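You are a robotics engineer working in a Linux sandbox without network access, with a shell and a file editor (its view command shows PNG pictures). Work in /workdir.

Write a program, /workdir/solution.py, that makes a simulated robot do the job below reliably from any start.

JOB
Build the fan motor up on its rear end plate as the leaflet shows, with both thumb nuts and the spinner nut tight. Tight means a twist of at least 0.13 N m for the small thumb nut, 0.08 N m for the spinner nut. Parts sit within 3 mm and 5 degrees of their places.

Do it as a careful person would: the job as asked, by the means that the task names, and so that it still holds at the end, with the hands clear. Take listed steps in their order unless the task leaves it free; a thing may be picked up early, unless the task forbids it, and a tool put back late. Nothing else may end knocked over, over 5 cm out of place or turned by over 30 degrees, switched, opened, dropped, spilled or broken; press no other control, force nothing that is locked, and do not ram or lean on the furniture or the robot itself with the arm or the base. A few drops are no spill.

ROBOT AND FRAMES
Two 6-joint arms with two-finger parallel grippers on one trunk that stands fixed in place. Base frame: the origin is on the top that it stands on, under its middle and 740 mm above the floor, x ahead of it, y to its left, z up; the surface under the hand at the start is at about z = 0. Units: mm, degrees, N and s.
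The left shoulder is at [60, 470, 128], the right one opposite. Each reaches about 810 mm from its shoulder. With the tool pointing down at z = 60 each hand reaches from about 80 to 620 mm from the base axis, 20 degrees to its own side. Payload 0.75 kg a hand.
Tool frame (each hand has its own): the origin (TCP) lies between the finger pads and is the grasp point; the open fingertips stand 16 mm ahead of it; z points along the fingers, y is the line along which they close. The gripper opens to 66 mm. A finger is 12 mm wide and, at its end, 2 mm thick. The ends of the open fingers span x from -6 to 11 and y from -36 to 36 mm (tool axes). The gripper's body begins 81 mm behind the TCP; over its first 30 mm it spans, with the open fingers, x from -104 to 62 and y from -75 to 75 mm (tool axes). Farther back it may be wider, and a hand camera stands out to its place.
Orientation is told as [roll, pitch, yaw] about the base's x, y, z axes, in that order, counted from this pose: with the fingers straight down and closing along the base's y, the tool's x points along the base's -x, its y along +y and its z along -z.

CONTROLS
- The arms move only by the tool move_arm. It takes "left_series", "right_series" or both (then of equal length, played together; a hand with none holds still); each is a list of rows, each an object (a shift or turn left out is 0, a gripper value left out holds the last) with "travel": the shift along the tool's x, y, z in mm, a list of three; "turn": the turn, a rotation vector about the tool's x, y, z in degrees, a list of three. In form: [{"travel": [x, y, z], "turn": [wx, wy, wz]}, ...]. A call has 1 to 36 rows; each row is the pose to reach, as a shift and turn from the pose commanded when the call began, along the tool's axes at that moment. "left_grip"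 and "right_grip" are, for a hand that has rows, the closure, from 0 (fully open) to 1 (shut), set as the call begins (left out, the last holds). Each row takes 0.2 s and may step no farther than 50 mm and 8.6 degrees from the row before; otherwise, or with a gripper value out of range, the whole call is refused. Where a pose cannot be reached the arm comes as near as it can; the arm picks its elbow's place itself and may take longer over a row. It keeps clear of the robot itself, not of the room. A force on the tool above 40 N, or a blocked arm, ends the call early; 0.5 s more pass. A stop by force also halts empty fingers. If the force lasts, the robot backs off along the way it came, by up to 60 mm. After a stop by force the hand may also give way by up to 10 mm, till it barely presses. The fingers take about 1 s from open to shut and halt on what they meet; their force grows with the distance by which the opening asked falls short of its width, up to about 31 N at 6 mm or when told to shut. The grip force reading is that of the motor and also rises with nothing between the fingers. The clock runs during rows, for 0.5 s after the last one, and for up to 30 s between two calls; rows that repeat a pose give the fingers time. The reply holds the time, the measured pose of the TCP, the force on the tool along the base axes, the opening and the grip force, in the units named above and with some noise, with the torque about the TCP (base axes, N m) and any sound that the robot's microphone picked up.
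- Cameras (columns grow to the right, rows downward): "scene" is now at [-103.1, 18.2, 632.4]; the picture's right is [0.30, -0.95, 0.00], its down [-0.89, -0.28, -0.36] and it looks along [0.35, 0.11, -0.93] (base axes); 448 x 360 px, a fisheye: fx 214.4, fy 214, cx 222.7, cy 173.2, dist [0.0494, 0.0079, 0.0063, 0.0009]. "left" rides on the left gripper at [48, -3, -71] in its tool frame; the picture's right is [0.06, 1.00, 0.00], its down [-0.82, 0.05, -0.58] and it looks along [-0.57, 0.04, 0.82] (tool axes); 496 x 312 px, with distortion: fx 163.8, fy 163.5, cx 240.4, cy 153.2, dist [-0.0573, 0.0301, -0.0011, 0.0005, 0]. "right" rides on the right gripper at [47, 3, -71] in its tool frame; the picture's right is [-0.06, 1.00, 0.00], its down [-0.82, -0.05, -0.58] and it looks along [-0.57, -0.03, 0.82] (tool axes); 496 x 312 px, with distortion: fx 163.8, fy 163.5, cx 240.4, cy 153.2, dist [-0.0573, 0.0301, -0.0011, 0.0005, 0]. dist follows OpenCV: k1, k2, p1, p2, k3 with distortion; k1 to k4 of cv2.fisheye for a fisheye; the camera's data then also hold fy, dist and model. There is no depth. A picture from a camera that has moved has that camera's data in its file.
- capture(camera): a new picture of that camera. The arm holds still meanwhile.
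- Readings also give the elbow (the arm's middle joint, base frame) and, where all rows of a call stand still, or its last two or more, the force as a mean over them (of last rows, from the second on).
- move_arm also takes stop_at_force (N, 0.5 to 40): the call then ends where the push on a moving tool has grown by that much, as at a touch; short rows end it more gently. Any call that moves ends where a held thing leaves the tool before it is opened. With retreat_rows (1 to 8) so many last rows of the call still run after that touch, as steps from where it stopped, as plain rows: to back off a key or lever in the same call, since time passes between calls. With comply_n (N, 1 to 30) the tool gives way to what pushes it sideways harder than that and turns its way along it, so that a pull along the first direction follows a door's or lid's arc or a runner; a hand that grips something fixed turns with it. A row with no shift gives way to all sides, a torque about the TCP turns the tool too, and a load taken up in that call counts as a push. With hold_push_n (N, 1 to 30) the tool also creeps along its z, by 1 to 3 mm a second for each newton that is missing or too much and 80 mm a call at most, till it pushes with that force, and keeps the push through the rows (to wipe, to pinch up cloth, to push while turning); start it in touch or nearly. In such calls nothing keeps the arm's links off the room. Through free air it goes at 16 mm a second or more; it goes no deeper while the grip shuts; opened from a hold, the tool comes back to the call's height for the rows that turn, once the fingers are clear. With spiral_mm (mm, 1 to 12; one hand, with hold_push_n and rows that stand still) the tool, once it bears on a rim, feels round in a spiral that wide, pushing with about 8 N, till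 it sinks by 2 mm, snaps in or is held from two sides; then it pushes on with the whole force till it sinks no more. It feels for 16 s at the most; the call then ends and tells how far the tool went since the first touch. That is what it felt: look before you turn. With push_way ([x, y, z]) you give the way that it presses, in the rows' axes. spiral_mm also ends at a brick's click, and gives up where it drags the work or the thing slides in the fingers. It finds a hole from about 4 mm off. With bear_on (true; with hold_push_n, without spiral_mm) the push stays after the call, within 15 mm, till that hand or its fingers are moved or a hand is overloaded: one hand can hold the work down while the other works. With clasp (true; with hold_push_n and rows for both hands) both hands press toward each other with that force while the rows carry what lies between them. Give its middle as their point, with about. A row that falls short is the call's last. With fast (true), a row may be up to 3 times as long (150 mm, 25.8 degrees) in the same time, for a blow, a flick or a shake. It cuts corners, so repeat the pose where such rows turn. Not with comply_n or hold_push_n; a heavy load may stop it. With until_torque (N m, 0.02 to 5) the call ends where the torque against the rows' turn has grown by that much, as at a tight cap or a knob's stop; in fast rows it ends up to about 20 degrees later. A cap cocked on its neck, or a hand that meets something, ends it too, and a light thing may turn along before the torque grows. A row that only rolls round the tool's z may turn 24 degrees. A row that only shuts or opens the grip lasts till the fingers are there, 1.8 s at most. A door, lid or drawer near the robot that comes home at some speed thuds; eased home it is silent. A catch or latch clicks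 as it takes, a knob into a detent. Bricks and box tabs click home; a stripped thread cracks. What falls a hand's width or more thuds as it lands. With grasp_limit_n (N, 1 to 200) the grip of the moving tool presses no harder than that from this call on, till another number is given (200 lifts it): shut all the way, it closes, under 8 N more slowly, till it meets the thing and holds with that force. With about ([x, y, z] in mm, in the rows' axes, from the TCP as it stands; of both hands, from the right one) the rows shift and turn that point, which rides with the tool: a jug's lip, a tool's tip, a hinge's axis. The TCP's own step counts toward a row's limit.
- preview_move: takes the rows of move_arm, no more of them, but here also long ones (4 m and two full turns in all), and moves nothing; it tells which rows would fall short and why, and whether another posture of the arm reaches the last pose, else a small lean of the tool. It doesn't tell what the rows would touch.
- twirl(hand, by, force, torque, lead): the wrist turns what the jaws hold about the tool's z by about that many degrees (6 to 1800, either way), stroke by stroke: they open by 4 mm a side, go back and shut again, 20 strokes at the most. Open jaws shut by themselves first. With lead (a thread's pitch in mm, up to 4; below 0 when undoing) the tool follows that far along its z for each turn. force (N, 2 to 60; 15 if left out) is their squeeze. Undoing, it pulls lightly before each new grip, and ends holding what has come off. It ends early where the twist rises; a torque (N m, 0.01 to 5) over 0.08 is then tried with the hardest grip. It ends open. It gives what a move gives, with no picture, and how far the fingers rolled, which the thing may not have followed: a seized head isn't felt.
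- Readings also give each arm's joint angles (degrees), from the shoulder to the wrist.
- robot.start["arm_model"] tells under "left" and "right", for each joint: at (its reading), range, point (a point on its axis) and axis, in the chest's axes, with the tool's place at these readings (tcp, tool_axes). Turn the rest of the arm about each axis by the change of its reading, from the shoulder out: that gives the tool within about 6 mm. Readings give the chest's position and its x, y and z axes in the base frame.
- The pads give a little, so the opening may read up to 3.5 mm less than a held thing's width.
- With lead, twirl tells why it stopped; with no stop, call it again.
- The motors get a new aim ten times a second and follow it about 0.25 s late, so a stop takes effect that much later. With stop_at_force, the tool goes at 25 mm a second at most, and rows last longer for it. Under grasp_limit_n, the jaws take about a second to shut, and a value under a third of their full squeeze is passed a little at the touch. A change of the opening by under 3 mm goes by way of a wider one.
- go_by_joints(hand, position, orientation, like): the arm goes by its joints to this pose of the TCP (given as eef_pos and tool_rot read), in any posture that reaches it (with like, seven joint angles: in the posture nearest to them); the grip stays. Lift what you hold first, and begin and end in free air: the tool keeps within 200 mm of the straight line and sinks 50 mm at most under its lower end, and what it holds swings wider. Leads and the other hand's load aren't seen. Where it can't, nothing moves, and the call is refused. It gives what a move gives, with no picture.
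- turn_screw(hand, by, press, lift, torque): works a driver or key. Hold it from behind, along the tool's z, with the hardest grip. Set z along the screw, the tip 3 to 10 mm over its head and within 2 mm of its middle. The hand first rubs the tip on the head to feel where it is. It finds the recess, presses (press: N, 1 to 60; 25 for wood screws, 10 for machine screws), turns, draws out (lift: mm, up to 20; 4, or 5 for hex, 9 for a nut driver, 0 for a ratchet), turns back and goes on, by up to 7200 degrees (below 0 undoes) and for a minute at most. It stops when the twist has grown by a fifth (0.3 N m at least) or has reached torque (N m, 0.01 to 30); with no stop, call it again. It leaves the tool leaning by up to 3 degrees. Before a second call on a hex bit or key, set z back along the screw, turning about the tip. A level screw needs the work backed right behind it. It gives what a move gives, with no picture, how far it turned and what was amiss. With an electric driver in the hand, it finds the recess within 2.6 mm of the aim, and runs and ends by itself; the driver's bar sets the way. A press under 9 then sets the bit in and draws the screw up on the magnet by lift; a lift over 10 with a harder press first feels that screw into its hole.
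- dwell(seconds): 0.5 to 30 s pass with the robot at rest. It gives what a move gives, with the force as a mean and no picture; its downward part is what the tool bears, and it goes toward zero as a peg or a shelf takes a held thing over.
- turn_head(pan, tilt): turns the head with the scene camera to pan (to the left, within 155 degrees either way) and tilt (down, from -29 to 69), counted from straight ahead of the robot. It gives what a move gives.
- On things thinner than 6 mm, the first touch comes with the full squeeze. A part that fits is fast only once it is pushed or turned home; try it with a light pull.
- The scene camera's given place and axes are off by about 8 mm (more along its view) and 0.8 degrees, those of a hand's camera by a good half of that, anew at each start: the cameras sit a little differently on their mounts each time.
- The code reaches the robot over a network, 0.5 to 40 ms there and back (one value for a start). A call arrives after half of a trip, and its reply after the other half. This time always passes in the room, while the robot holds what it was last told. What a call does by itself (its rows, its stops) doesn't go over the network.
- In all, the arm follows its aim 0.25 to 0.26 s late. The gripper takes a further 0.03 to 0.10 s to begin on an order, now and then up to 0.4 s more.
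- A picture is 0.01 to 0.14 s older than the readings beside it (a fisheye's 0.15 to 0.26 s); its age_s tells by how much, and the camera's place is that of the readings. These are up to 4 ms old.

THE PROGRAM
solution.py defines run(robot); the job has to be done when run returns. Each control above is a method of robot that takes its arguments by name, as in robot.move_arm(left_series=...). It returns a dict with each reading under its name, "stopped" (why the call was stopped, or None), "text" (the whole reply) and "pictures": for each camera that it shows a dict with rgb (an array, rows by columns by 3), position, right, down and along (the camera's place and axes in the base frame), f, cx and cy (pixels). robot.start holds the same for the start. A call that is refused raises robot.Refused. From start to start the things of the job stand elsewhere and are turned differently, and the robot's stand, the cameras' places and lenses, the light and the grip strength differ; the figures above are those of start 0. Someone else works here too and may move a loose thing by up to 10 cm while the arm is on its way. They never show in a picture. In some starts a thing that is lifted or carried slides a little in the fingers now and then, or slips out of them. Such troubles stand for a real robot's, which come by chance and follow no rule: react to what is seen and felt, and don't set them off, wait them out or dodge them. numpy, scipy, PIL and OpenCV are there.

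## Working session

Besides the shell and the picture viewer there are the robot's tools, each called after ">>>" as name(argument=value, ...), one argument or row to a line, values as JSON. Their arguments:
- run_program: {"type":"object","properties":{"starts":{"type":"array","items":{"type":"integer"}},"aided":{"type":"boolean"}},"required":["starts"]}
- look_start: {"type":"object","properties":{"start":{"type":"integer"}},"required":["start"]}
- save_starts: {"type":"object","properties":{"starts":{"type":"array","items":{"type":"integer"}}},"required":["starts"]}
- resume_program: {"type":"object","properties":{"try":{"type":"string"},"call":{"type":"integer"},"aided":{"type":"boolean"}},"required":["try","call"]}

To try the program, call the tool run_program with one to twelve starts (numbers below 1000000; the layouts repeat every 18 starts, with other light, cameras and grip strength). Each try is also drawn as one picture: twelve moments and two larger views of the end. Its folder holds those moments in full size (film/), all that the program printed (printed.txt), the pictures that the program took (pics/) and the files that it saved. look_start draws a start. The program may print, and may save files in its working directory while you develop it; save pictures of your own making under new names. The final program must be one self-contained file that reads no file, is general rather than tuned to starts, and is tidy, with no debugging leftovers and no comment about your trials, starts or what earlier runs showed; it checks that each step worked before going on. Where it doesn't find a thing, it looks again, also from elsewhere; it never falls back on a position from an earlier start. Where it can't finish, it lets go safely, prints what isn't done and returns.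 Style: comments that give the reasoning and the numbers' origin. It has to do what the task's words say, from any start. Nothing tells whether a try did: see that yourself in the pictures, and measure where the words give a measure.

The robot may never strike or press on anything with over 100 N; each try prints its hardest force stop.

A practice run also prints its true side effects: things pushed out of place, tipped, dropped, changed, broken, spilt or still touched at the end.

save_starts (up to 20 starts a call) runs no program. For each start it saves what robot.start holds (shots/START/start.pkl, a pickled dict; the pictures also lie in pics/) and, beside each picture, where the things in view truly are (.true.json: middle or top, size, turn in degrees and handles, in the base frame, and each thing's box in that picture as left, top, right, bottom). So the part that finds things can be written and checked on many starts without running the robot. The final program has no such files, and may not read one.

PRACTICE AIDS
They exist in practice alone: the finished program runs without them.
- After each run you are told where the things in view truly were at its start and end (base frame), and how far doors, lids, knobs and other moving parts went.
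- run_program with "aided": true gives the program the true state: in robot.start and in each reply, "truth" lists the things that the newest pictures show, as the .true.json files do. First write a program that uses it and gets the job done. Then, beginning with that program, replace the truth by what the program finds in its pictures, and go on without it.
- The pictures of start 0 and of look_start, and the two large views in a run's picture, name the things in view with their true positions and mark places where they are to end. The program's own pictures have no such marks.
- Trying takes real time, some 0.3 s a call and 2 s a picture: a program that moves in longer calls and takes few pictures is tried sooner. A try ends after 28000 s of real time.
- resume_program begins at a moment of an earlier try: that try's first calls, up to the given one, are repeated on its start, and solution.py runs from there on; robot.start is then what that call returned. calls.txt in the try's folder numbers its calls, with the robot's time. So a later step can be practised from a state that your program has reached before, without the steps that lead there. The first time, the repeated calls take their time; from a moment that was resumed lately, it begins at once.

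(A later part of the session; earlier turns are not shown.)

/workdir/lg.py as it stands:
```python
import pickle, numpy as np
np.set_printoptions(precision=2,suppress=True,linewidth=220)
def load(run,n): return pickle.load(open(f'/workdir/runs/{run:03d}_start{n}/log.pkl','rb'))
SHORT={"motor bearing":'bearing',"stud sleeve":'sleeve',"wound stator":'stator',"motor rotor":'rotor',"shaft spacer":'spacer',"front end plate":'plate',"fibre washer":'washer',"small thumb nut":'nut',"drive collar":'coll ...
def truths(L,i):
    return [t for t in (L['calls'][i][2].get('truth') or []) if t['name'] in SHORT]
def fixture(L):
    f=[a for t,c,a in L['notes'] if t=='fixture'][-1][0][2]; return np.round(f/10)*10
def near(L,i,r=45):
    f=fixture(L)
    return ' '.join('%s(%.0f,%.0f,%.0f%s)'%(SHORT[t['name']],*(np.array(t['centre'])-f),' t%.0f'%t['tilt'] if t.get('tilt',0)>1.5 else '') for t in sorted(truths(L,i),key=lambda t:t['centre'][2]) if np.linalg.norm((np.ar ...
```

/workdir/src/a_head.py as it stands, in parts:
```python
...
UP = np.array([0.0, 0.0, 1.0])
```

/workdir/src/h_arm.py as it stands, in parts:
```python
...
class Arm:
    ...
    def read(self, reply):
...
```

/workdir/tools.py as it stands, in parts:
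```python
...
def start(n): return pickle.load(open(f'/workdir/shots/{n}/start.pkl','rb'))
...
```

```bash
cd /workdir && python - <<'E'
from lg import *
for n in (19,25,27):
    L=load(24,n); print('start',n)
    print(' '.join('%d/%.0f'%(a[2][1],a[3]) for t,c,a in L['notes'] if t=='stroke' and a[0]>28 and a[3]==a[3]), [a[4] for t,c,a in L['notes'] if t=='stroke'][-1])
    for t,c,a in L['notes']:
        if t=='steps':
            o=a[-1]; print(c,a[0],'tips',a[1],'yaw0',a[2],'z %.1f'%a[3][2],'idle %.2f'%a[5],'grip',a[6],'open %.1f'%o[:,2].mean(),'moved',(a[4]-a[3]).round(1),'F',o[-3:,3:].mean(0).round(1)); print('     ',' '.join('%2.0f'%(100*x) for x in o[:,0]),' |',' '.join('%.0f'%x for x in o[:,1]))
        if t in('smooth','twirl'): print(c,t,[round(x,2) if isinstance(x,float) else x[:60] if isinstance(x,str) else x for x in a])
E
```

```text
start 19
97/59 97/60 97/59 97/59 96/59 2022.0
394 in tips 8 yaw0 -167.0 z 5.3 idle 0.08 grip 32.6 open 16.2 moved [ 3.4  2.9 -0.4] F [-1.6  3.   1.6]
       0  2  1  0  4 -3  1  3  0 -4  0  1  3  2  3  1  1  7  | 3 6 9 12 15 19 21 25 27 31 33 36 40 42 45 49 51 54
423 in tips 8 yaw0 138.0 z 6.3 idle 0.06 grip 33.4 open 15.8 moved [ 2.   4.8 -0.4] F [-2.1  5.   3.8]
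       9 10  8 16 12 17 17 20 18 17 23 18 20 23 25 21 19  8  | 2 5 8 10 13 15 16 17 20 23 23 23 23 23 23 23 23 23
450 in tips 8 yaw0 115.0 z 6.3 idle 0.07 grip 32.9 open 15.8 moved [ 1.6  4.8 -0.3] F [-2.   4.   4.1]
      16 16 12 15 15 13 16 14 14 20 17 16 23 26 21 18 21  9  | -0 -0 -0 -0 -0 -0 -0 -0 -0 -0 -0 -0 -0 -0 -0 -0 -0 -0
477 deep tips 4 yaw0 115.0 z 2.9 idle 0.04 grip 32.9 open 15.8 moved [ 1.8  4.9 -0.3] F [-1.9  3.9  4.2]
      16 16 17 15 14 20 19 18 20 22 23 17 24 27 12 20 22 13  | -0 -0 -0 -0 -0 -0 -0 -0 -0 -0 -0 -0 -0 -0 -0 -0 -0 -0
504 deep tips 1 yaw0 115.0 z -0.1 idle 0.06 grip 32.9 open 15.7 moved [ 1.6  5.  -0.5] F [-2.9  4.6  4.4]
      13 12 15 15 14  9 16 13 16 24 23 19 22 24 22 20 17 14  | -0 -0 -0 -0 -0 -0 -0 -0 -0 -0 -0 -0 -0 -0 -0 -0 -0 -0
531 deep tips 1 yaw0 115.0 z -1.3 idle 0.08 grip 33.0 open 15.7 moved [ 1.9  4.9 -0.2] F [-2.   3.   5.3]
      14 12 15 12 13 13 16 14 14 17 19 15 18 24 25 20 22  9  | -0 -0 -0 -0 -0 -0 -0 -0 -0 -0 -0 -0 -0 -0 -0 -0 -0 -0
558 deep tips -7 yaw0 115.0 z -8.0 idle 0.08 grip 33.1 open 13.6 moved [ 2.2  2.6 -1.2] F [0.3 0.4 1.8]
      32 28 24 25 27 29 26 32 28 27 23 25 27 29 25 28 29 22  | -0 -0 -0 -0 -0 -0 -0 -0 -0 -0 -0 -0 -0 -0 -0 -0 -0 -0
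585 radial tips 1 yaw0 115.0 z -0.4 idle 0.07 grip 32.6 open 15.9 moved [-1.4  1.9 -0.5] F [0.3 0.5 0.7]
      12  8 12 10 15 12 14 18 18 20 20 18 14 18 18 20 15 14  | -0 -0 -0 -0 -0 -0 -0 -0 -0 -0 -0 -0 -0 -0 -0 -0 -0 -0
590 smooth ['slow', 1, 0.12, 2.0, 115.0, -0.0, np.float64(44.59), -0.02, 'stopped in row 24 (left hand): the torque grew by the amount']
598 smooth ['slow', 1, 0.16, 2.0, 115.0, -0.0, np.float64(55.63), 0.23, None]
607 smooth ['slow', 1, 0.2, 2.0, 115.0, -0.0, np.float64(55.39), 0.3, None]
610 twirl [115.0, [116.0, 96.0], ['fingers rolled: 8.0', 'strokes: 2', 'stopped: the twist at the wrist rose to the torque asked for'], array([ 0.26,  0.25, -6.57])]
643 undo tips 1 yaw0 116.0 z 14.4 idle -0.15 grip 24.7 open 0.0 moved [1.9 1.8 0.1] F [ 0.   7.3 35.5]
      -6 -4 -7 -3 -9 -11 -5 -6 -9 -5 -8 -11 -5 -7 -14 -9 -6 -10  | -0 -0 -0 -0 -0 -0 -0 -0 -0 -0 -0 -0 -0 -0 -0 -0 -0 -0
start 25
97/60 97/59 97/59 97/60 96/59 2019.0
399 in tips 8 yaw0 -140.0 z 5.8 idle 0.07 grip 32.5 open 15.7 moved [ 3.1  2.5 -0.2] F [-2.4  4.  -0.2]
       2  3  0  1  1  3  0  0  4 10  3  2  3  6  6  1 -2  2  | 3 6 9 11 14 18 21 23 26 30 32 35 39 41 44 48 50 53
427 in tips 8 yaw0 167.0 z 5.4 idle 0.07 grip 32.8 open 15.8 moved [ 2.4  3.  -0.3] F [-1.1  2.3  1.4]
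       5 14 14 16 12 12 16 14 16 14 18 18 16 18 20 18 20 12  | 2 5 8 11 12 13 13 13 14 15 16 16 18 20 22 24 24 24
455 in tips 8 yaw0 143.0 z 6.5 idle 0.07 grip 32.9 open 15.0 moved [1.1 8.7 0.1] F [-3.2  6.5  8.6]
      20 18 20 20 20 11 22 22 14 16 21 13 20 10 32  3 24 15  | -0 -0 -0 -0 -0 -0 -0 -0 -0 -0 -0 -0 -0 -0 -0 -0 -0 -0
482 deep tips 4 yaw0 143.0 z 0.7 idle 0.07 grip 33.1 open 15.2 moved [ 0.8  8.4 -0.2] F [-4.6  8.1  5.8]
      16 18 16 17 18 13 16 18 12 20 21 15 21  9 28 39 24 25  | -0 -0 -0 -0 -0 -0 -0 -0 -0 -0 -0 -0 -0 -0 -0 -0 -0 -0
511 deep tips 1 yaw0 143.0 z -1.1 idle 0.07 grip 33.0 open 15.1 moved [ 1.1  8.  -0.1] F [-5.8  8.9  6. ]
      16 20 12 18 16 14 16 12 18 14 20 18 20 18 30 34 20 24  | -0 -0 -0 -0 -0 -0 -0 -0 -0 -0 -0 -0 -0 -0 -0 -0 -0 -0
539 deep tips 1 yaw0 143.0 z -2.8 idle 0.08 grip 32.9 open 15.0 moved [1.2 8.8 0.1] F [-3.9  7.4  5.3]
      17 17 18 17 19 11 19 10 18  9 23 12 27 21 32 17 23  6  | -0 -0 -0 -0 -0 -0 -0 -0 -0 -0 -0 -0 -0 -0 -0 -0 -0 -0
566 deep tips -7 yaw0 143.0 z -10.1 idle 0.09 grip 33.3 open 13.1 moved [ 3.   3.4 -1.6] F [ 0.3 -0.3  0.4]
      27 28 30 27 28 28 21 18 19 25 22 23 18 28 24 25 26 27  | -0 -0 -0 -0 -0 -0 -0 -0 -0 -0 -0 -0 -0 -0 -0 -0 -0 -0
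593 radial tips 1 yaw0 143.0 z -1.4 idle 0.07 grip 33.1 open 15.8 moved [-0.3  1.5 -0. ] F [ 1.8 -2.   1.3]
      19 19 16 16 15 14 14 13 11  9 13 19 17 16 18 20 18 19  | -0 -0 -0 -0 -0 -0 -0 -0 -0 -0 -0 -0 -0 -0 -0 -0 -0 -0
600 smooth ['slow', 1, 0.12, 2.0, 143.0, -0.0, np.float64(37.63), -0.29, 'stopped in row 21 (left hand): the torque grew by the amount']
606 smooth ['slow', 1, 0.16, 2.0, 143.0, -0.0, np.float64(44.67), -0.21, 'stopped in row 24 (left hand): the torque grew by the amount']
613 smooth ['slow', 1, 0.2, 2.0, 143.0, -0.0, np.float64(44.22), -0.01, 'stopped in row 24 (left hand): the torque grew by the amount']
617 twirl [143.0, [143.0, 96.0], ['fingers rolled: 59.0', 'strokes: 4', 'stopped: the twist at the wrist rose to the torque asked for'], array([0.61, 3.72, 0.35])]
start 27
97/59 97/60 97/59 97/63 96/59 2025.0
389 in tips 8 yaw0 57.0 z 5.5 idle 0.09 grip 32.6 open 15.9 moved [ 2.7  1.9 -0.1] F [-0.6  0.4  1.5]
       4  4  2 -1  2 -1  4  2  2 -3  2  2 -2  3  4 -1  2  3  | 3 6 9 12 15 18 21 24 27 30 33 36 39 42 45 48 51 54
417 in tips 8 yaw0 3.0 z 6.1 idle 0.07 grip 32.8 open 15.8 moved [ 1.   5.1 -0.1] F [-2.7  5.8  2.5]
       9 12 11 18 17 18 18 17 13 15 24 22 20 22  9 16 22 19  | 3 6 9 12 13 15 16 16 18 21 22 22 22 22 22 22 22 22
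444 in tips 8 yaw0 -19.0 z 6.3 idle 0.07 grip 33.3 open 15.7 moved [ 1.4  5.6 -0.3] F [-1.4  2.6  5. ]
      13 14 16 10 15 16 20 14 15 20 24 22 23 24 12 20 27 20  | -0 -0 -0 -0 -0 -0 -0 -0 -0 -0 -0 -0 -0 -0 -0 -0 -0 -0
471 deep tips 4 yaw0 -19.0 z 2.6 idle 0.08 grip 33.1 open 15.8 moved [ 1.3  5.3 -0.2] F [-1.2  3.4  7. ]
      17 17 12  8 12 14 18 11 16 20 23 20 23 21  9 21 26 18  | -0 -0 -0 -0 -0 -0 -0 -0 -0 -0 -0 -0 -0 -0 -0 -0 -0 -0
498 deep tips 1 yaw0 -19.0 z -0.5 idle 0.07 grip 33.1 open 15.8 moved [ 2.   5.3 -0.2] F [-2.4  4.8  5.1]
      13 11 12 16 14 20 18 15 13 18 25 19 21 24 12 24 26 20  | -0 -0 -0 -0 -0 -0 -0 -0 -0 -0 -0 -0 -0 -0 -0 -0 -0 -0
525 deep tips 1 yaw0 -19.0 z -1.1 idle 0.07 grip 32.9 open 15.7 moved [ 2.4  4.7 -0.1] F [-1.6  3.5  4.7]
      10 15 10 15 12 16 16 16 16 20 22 22 20 20 10 21 24 16  | -0 -0 -0 -0 -0 -0 -0 -0 -0 -0 -0 -0 -0 -0 -0 -0 -0 -0
552 deep tips -7 yaw0 -19.0 z -7.7 idle 0.08 grip 33.1 open 13.7 moved [ 2.5  2.4 -1.3] F [-0.1  0.1  2.9]
      35 33 30 36 35 32 33 32 35 28 29 30 31 30 34 29 28 23  | -0 -0 -0 -0 -0 -0 -0 -0 -0 -0 -0 -0 -0 -0 -0 -0 -0 -0
579 radial tips 1 yaw0 -19.0 z -0.5 idle 0.07 grip 33.1 open 15.8 moved [ 2.5  1.2 -0.1] F [ 4.3 -4.   0.1]
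      18 17 20  9 15 17 20 18 18 20 22 22 25 22 18 22 23 19  | -0 -0 -0 -0 -0 -0 -0 -0 -0 -0 -0 -0 -0 -0 -0 -0 -0 -0
585 smooth ['slow', 1, 0.12, 2.0, -19.0, -0.0, np.float64(32.8), -0.11, 'stopped in row 18 (left hand): the torque grew by the amount']
590 smooth ['slow', 1, 0.16, 2.0, -19.0, -0.0, np.float64(44.33), -0.1, 'stopped in row 24 (left hand): the torque grew by the amount']
595 smooth ['slow', 1, 0.2, 2.0, -19.0, -0.0, np.float64(56.02), 0.14, None]
600 twirl [-19.0, [-13.0, 96.0], ['fingers rolled: 9.0', 'strokes: 3'], array([  1.82,   1.4 , -12.11])]
630 undo tips 1 yaw0 -13.0 z -2.4 idle -0.10 grip 33.3 open 15.8 moved [-2.7 -2.4  0.1] F [ 2.  -0.5  2.5]
      -10 -12 -14 -5 -2 -6 -2 -3 -0 -1 -0 -0  4 -2 -4  3 -2  2  | -2 -5 -8 -11 -14 -16 -19 -22 -25 -28 -31 -34 -37 -41 -43 -47 -49 -52
648 undo tips 1 yaw0 41.0 z -2.1 idle -0.08 grip 33.4 open 15.8 moved [-1.7 -0.8  0.1] F [-0.3  2.1  2.3]
       0 -3 -1  1 -1 -1 -2 -3  | -3 -6 -9 -12 -15 -18 -21 -24
655 smooth ['again', 1, 0.1, 2.0, 65.0, 56.0, np.float64(55.68), 0.12, None]
660 smooth ['again', 1, 0.14, 2.0, 8.0, 27.0, np.float64(44.99), 0.01, 'stopped in row 24 (left hand): the torque grew by the amount']
665 smooth ['again', 1, 0.18, 2.0, -19.0, -0.0, np.float64(55.84), 0.19, None]
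671 smooth ['again', 1, 0.25, 2.0, -19.0, -0.0, np.float64(55.64), 0.35, None]
678 smooth ['again', 1, 0.25, 8.0, -19.0, -0.0, np.float64(55.79), 0.25, None]
683 smooth ['again', 1, 0.25, 23.0, -19.0, -0.0, np.float64(55.38), 0.31, None]
710 last tips 1 yaw0 -19.0 z -1.6 idle 0.09 grip 33.1 open 15.6 moved [ 1.2  5.4 -0.4] F [-0.3  0.7  5.8]
      15 18 12 12 15 20 18 12 18 18 18 15 20 22 12 21 18 12  | -0 -0 -0 -0 -0 -0 -0 -0 -0 -0 -0 -0 -0 -0 -0 -0 -0 -0
```

View /workdir/runs/024_start22/film.png

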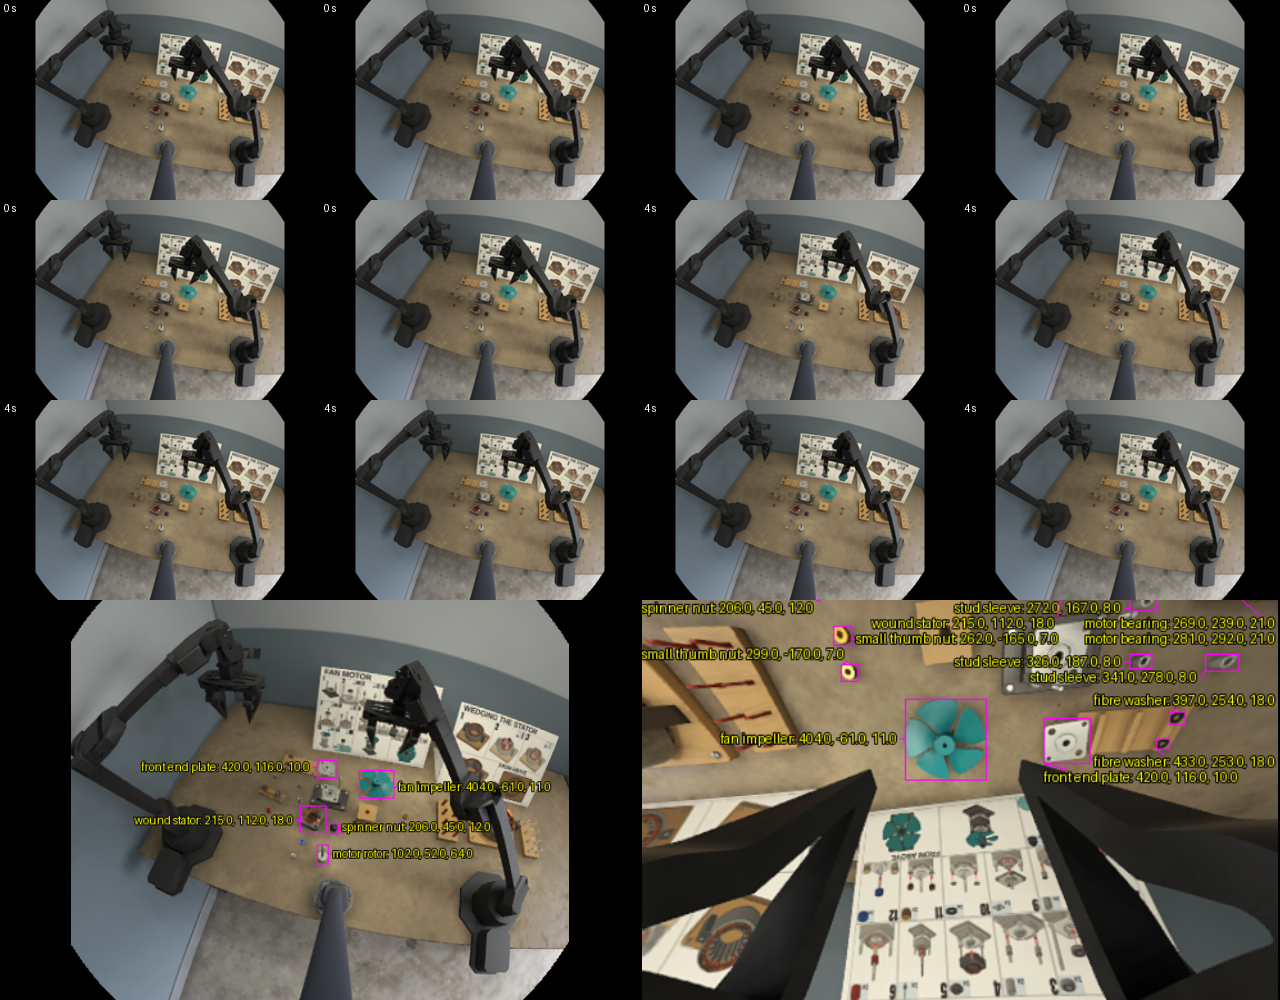

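```bash
cd /workdir && python - <<'E'
from dev import *
L=load(24,22)
for c in L['calls']:
    r=c[2]; print(c[0],r['right_eef_pos'],r['right_tool_rot'],r['right_joint angles'],r['right_force'],r['left_joint angles'])
print(open('runs/024_start22/calls.txt').read()[:1500])
print('grip',[(n,round(np.median([a[2] for t,c,a in load(23,n)['notes'] if t=='shut']),1)) for n in (0,2,3,5,6,7,8,9,14,16)],[(n,[a[2] for t,c,a in load(24,n)['notes'] if t=='shut']) for n in (19,25,27)])
for n in range(20):
    try: s=start(n); print(n,s['right_joint angles'],s['left_joint angles'])
    except Exception as e: pass
D=[a for n in (19,25,27) for t,c,a in load(24,n)['notes'] if t=='drift']
rad=np.array([.54,-.84,0]); B=np.array([rad,np.cross(UP,rad),UP])
for z in (128,84):
  for S in (0,1):
    d=[a for a in D if a[0]==z and a[1]==S]
    print(z,'S',S,'tries',np.mean([a[3] for a in d]).round(2),'off sd',np.std([B@a[4] for a in d],0),'abnormal',sum(a[6][1]<-4 for a in d),'/',len(d))
    for k in range(3):
        x=np.array([B@a[5] for a in d if a[2]==k]); print('    D',k,'mean',x.mean(0),'sd',x.std(0),'radial',x[:,0],'tang',x[:,1])
E
```

```text
start [287.6, -12.4, 244.2] [-1.5, 0.8, 0.6] [63.5, 47.0, 0.0, 11.8, 0.1, 122.8, 63.0] [1.4, 1.4, -2.0] [36.0, -12.4, 0.0, 86.5, 0.0, 107.0, 35.9]
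move_arm [351.7, -54.1, 243.6] [-2.1, 1.8, -0.4] [54.9, 48.1, 0.0, 9.8, 0.4, 124.8, 55.4] [1.4, 2.8, 2.8] [36.0, -12.4, 0.0, 86.4, 0.0, 107.3, 35.9]
1 4.3 s move_arm

grip [(0, np.float64(31.0)), (2, np.float64(23.9)), (3, np.float64(33.2)), (5, np.float64(33.1)), (6, np.float64(25.0)), (7, np.float64(32.9)), (8, np.float64(32.8)), (9, np.float64(33.0)), (14, np.float64(33.2)), (16, np.float64(32.8))] [(19, [33.3]), (25, [33.2]), (27, [33.4])]
0 [63.0, 36.4, 0.0, 31.0, 0.0, 114.0, 62.4] [27.0, -10.1, 0.0, 96.4, -0.1, 94.7, 26.8]
1 [0.1, -19.0, 0.0, 91.1, -0.1, 109.0, -0.3] [19.9, -10.9, 0.0, 97.2, -0.1, 94.7, 19.7]
2 [53.8, 27.9, 0.0, 45.8, 0.1, 107.7, 53.1] [49.8, 5.1, 0.0, 79.1, 0.1, 96.9, 49.6]
3 [0.0, -19.0, 0.0, 91.0, 0.0, 109.0, -0.3] [9.7, -16.2, 0.0, 87.0, -0.1, 110.2, 9.8]
4 [0.3, -19.1, 0.0, 91.1, -0.1, 109.0, -0.3] [35.7, -12.7, 0.0, 80.4, 0.0, 113.4, 35.6]
5 [63.3, 42.2, 0.0, 20.3, 0.1, 118.9, 62.8] [36.7, -5.9, 0.0, 75.2, 0.0, 111.8, 36.7]
6 [53.6, 26.7, 0.0, 47.6, 0.1, 107.0, 53.1] [49.8, 6.5, 0.0, 71.3, 0.0, 103.4, 49.6]
7 [-0.1, -19.0, 0.0, 91.1, 0.1, 109.0, -0.3] [35.8, -14.0, 0.0, 89.3, 0.1, 105.8, 35.6]
8 [0.2, -19.0, 0.0, 91.0, -0.1, 109.0, 0.0] [1.6, -14.1, 0.0, 96.5, -0.1, 98.7, 1.5]
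9 [0.0, -19.0, 0.0, 91.0, 0.0, 109.1, 0.2] [8.6, -7.9, 0.0, 94.3, -0.1, 94.8, 8.5]
10 [0.2, -19.0, 0.0, 91.1, -0.1, 109.0, -0.3] [35.5, -13.0, 0.0, 77.1, 0.0, 116.9, 35.4]
11 [0.2, -19.1, 0.0, 91.0, -0.1, 109.0, -0.4] [29.3, -15.4, 0.0, 101.5, 0.0, 94.9, 29.2]
12 [0.3, -19.1, 0.0, 91.0, -0.1, 109.0, -0.3] [4.7, -13.1, 0.0, 99.5, 0.0, 94.7, 4.7]
13 [54.3, 31.7, 0.0, 39.2, 0.1, 110.4, 53.8] [39.3, 2.9, 0.0, 82.0, 0.1, 96.4, 39.1]
14 [62.9, 36.4, 0.0, 31.0, 0.1, 114.0, 62.5] [37.4, -4.5, 0.0, 83.2, 0.1, 102.5, 37.4]
15 [54.4, 32.3, 0.0, 38.1, 0.1, 110.9, 53.9] [50.0, 6.0, 0.0, 77.9, 0.0, 97.2, 49.7]
16 [53.3, 25.2, 0.0, 50.1, 0.1, 106.0, 52.8] [49.6, 3.0, 0.0, 81.9, 0.1, 96.5, 49.4]
17 [0.3, -19.0, 0.0, 91.0, -0.2, 109.0, -0.3] [1.1, -14.1, 0.0, 82.7, -0.1, 112.5, 1.0]
128 S 0 tries 3.28 off sd [0.4  0.57 0.91] abnormal 0 / 18
    D 0 mean [ 0.15 -0.04 -3.98] sd [0.33 0.09 1.14] radial [ 0.54 -0.18 -0.23  0.13 -0.    0.63] tang [-0.09  0.09 -0.12  0.03  0.02 -0.15]
    D 1 mean [ 0.08 -0.53 -6.7 ] sd [0.53 0.4  0.86] radial [ 0.97 -0.1  -0.06 -0.04 -0.75  0.48] tang [-1.27 -0.28 -0.72 -0.21 -0.08 -0.63]
    D 2 mean [-0.1  -0.24 -7.11] sd [0.33 0.28 1.18] radial [ 0.09 -0.3  -0.09 -0.7   0.32  0.1 ] tang [-0.27 -0.28 -0.79 -0.03 -0.15  0.11]
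128 S 1 tries 3.33 off sd [0.39 0.36 0.8 ] abnormal 0 / 18
    D 0 mean [-0.15 -0.44 -4.17] sd [0.37 0.51 0.5 ] radial [ 0.35  0.08 -0.26 -0.58  0.14 -0.63] tang [-0.31 -0.27 -0.34 -1.5   0.17 -0.41]
    D 1 mean [-0.12 -0.78 -7.43] sd [0.43 0.75 1.03] radial [ 0.58 -0.49  0.23 -0.55 -0.49 -0.  ] tang [-0.12 -0.22 -0.65 -2.25 -1.21 -0.24]
    D 2 mean [ 0.21 -0.17 -7.24] sd [0.53 0.06 0.92] radial [ 0.74  0.94  0.21 -0.01 -0.   -0.65] tang [-0.11 -0.21 -0.15 -0.28 -0.08 -0.17]
84 S 0 tries 3.33 off sd [0.41 0.43 0.83] abnormal 0 / 18
    D 0 mean [-0.12 -0.17 -3.13] sd [0.28 0.29 0.24] radial [-0.3  -0.43 -0.34  0.34 -0.12  0.16] tang [ 0.22 -0.17  0.01 -0.7  -0.03 -0.33]
    D 1 mean [ 0.41 -0.23 -6.5 ] sd [0.62 0.17 1.12] radial [ 0.27  0.82  0.51  0.67  1.05 -0.86] tang [-0.15 -0.09 -0.33 -0.57 -0.11 -0.13]
    D 2 mean [-0.08 -0.55 -6.62] sd [0.57 0.38 0.98] radial [ 0.63  0.09  0.32 -0.82 -0.89  0.17] tang [-1.17 -0.47 -0.54  0.06 -0.36 -0.8 ]
84 S 1 tries 2.94 off sd [0.27 0.31 0.82] abnormal 0 / 18
    D 0 mean [ 0.36 -0.13 -3.24] sd [0.4  0.14 0.83] radial [ 0.74  0.51 -0.27 -0.04  0.85  0.38] tang [-0.4  -0.24 -0.08 -0.06 -0.03  0.01]
    D 1 mean [ 0.15 -0.47 -6.5 ] sd [0.49 0.53 0.71] radial [ 0.12 -0.11  0.47  0.15  0.92 -0.68] tang [-0.04 -1.46 -0.25 -0.29  0.05 -0.84]
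    D 2 mean [ 0.41 -0.05 -6.9 ] sd [0.89 0.13 0.75] radial [-0.17 -0.45  1.74  0.9  -0.68  1.11] tang [-0.25 -0.02 -0.03 -0.06 -0.14  0.17]
```

```bash
cd /workdir && ls && wc -l src/*.py
```

```text
ba0.py
dev.py
devfit.py
ed.py
exp
fake.py
fit0.py
kin.py
lg.py
mk.py
pics
runs
shots
solution.py
src
start0
t1.py
t10.py
t11.py
t12.py
t13.py
t14.py
t15.py
t16.py
t17.py
t18.py
t19.py
t2.py
t3.py
t4.py
t5.py
t6.py
t7.py
t8.py
t9.py
tools.py
v
   10 src/a_head.py
  115 src/b_kin.py
   97 src/c_view.py
  140 src/d_calib.py
  158 src/e_shapes.py
   90 src/f_edges.py
   95 src/g_parts.py
  170 src/h_arm.py
   38 src/i_room.py
  166 src/j_find.py
  132 src/k_bench.py
  292 src/l_job.py
  291 src/m_build.py
   16 src/n_run.py
 1810 total
```

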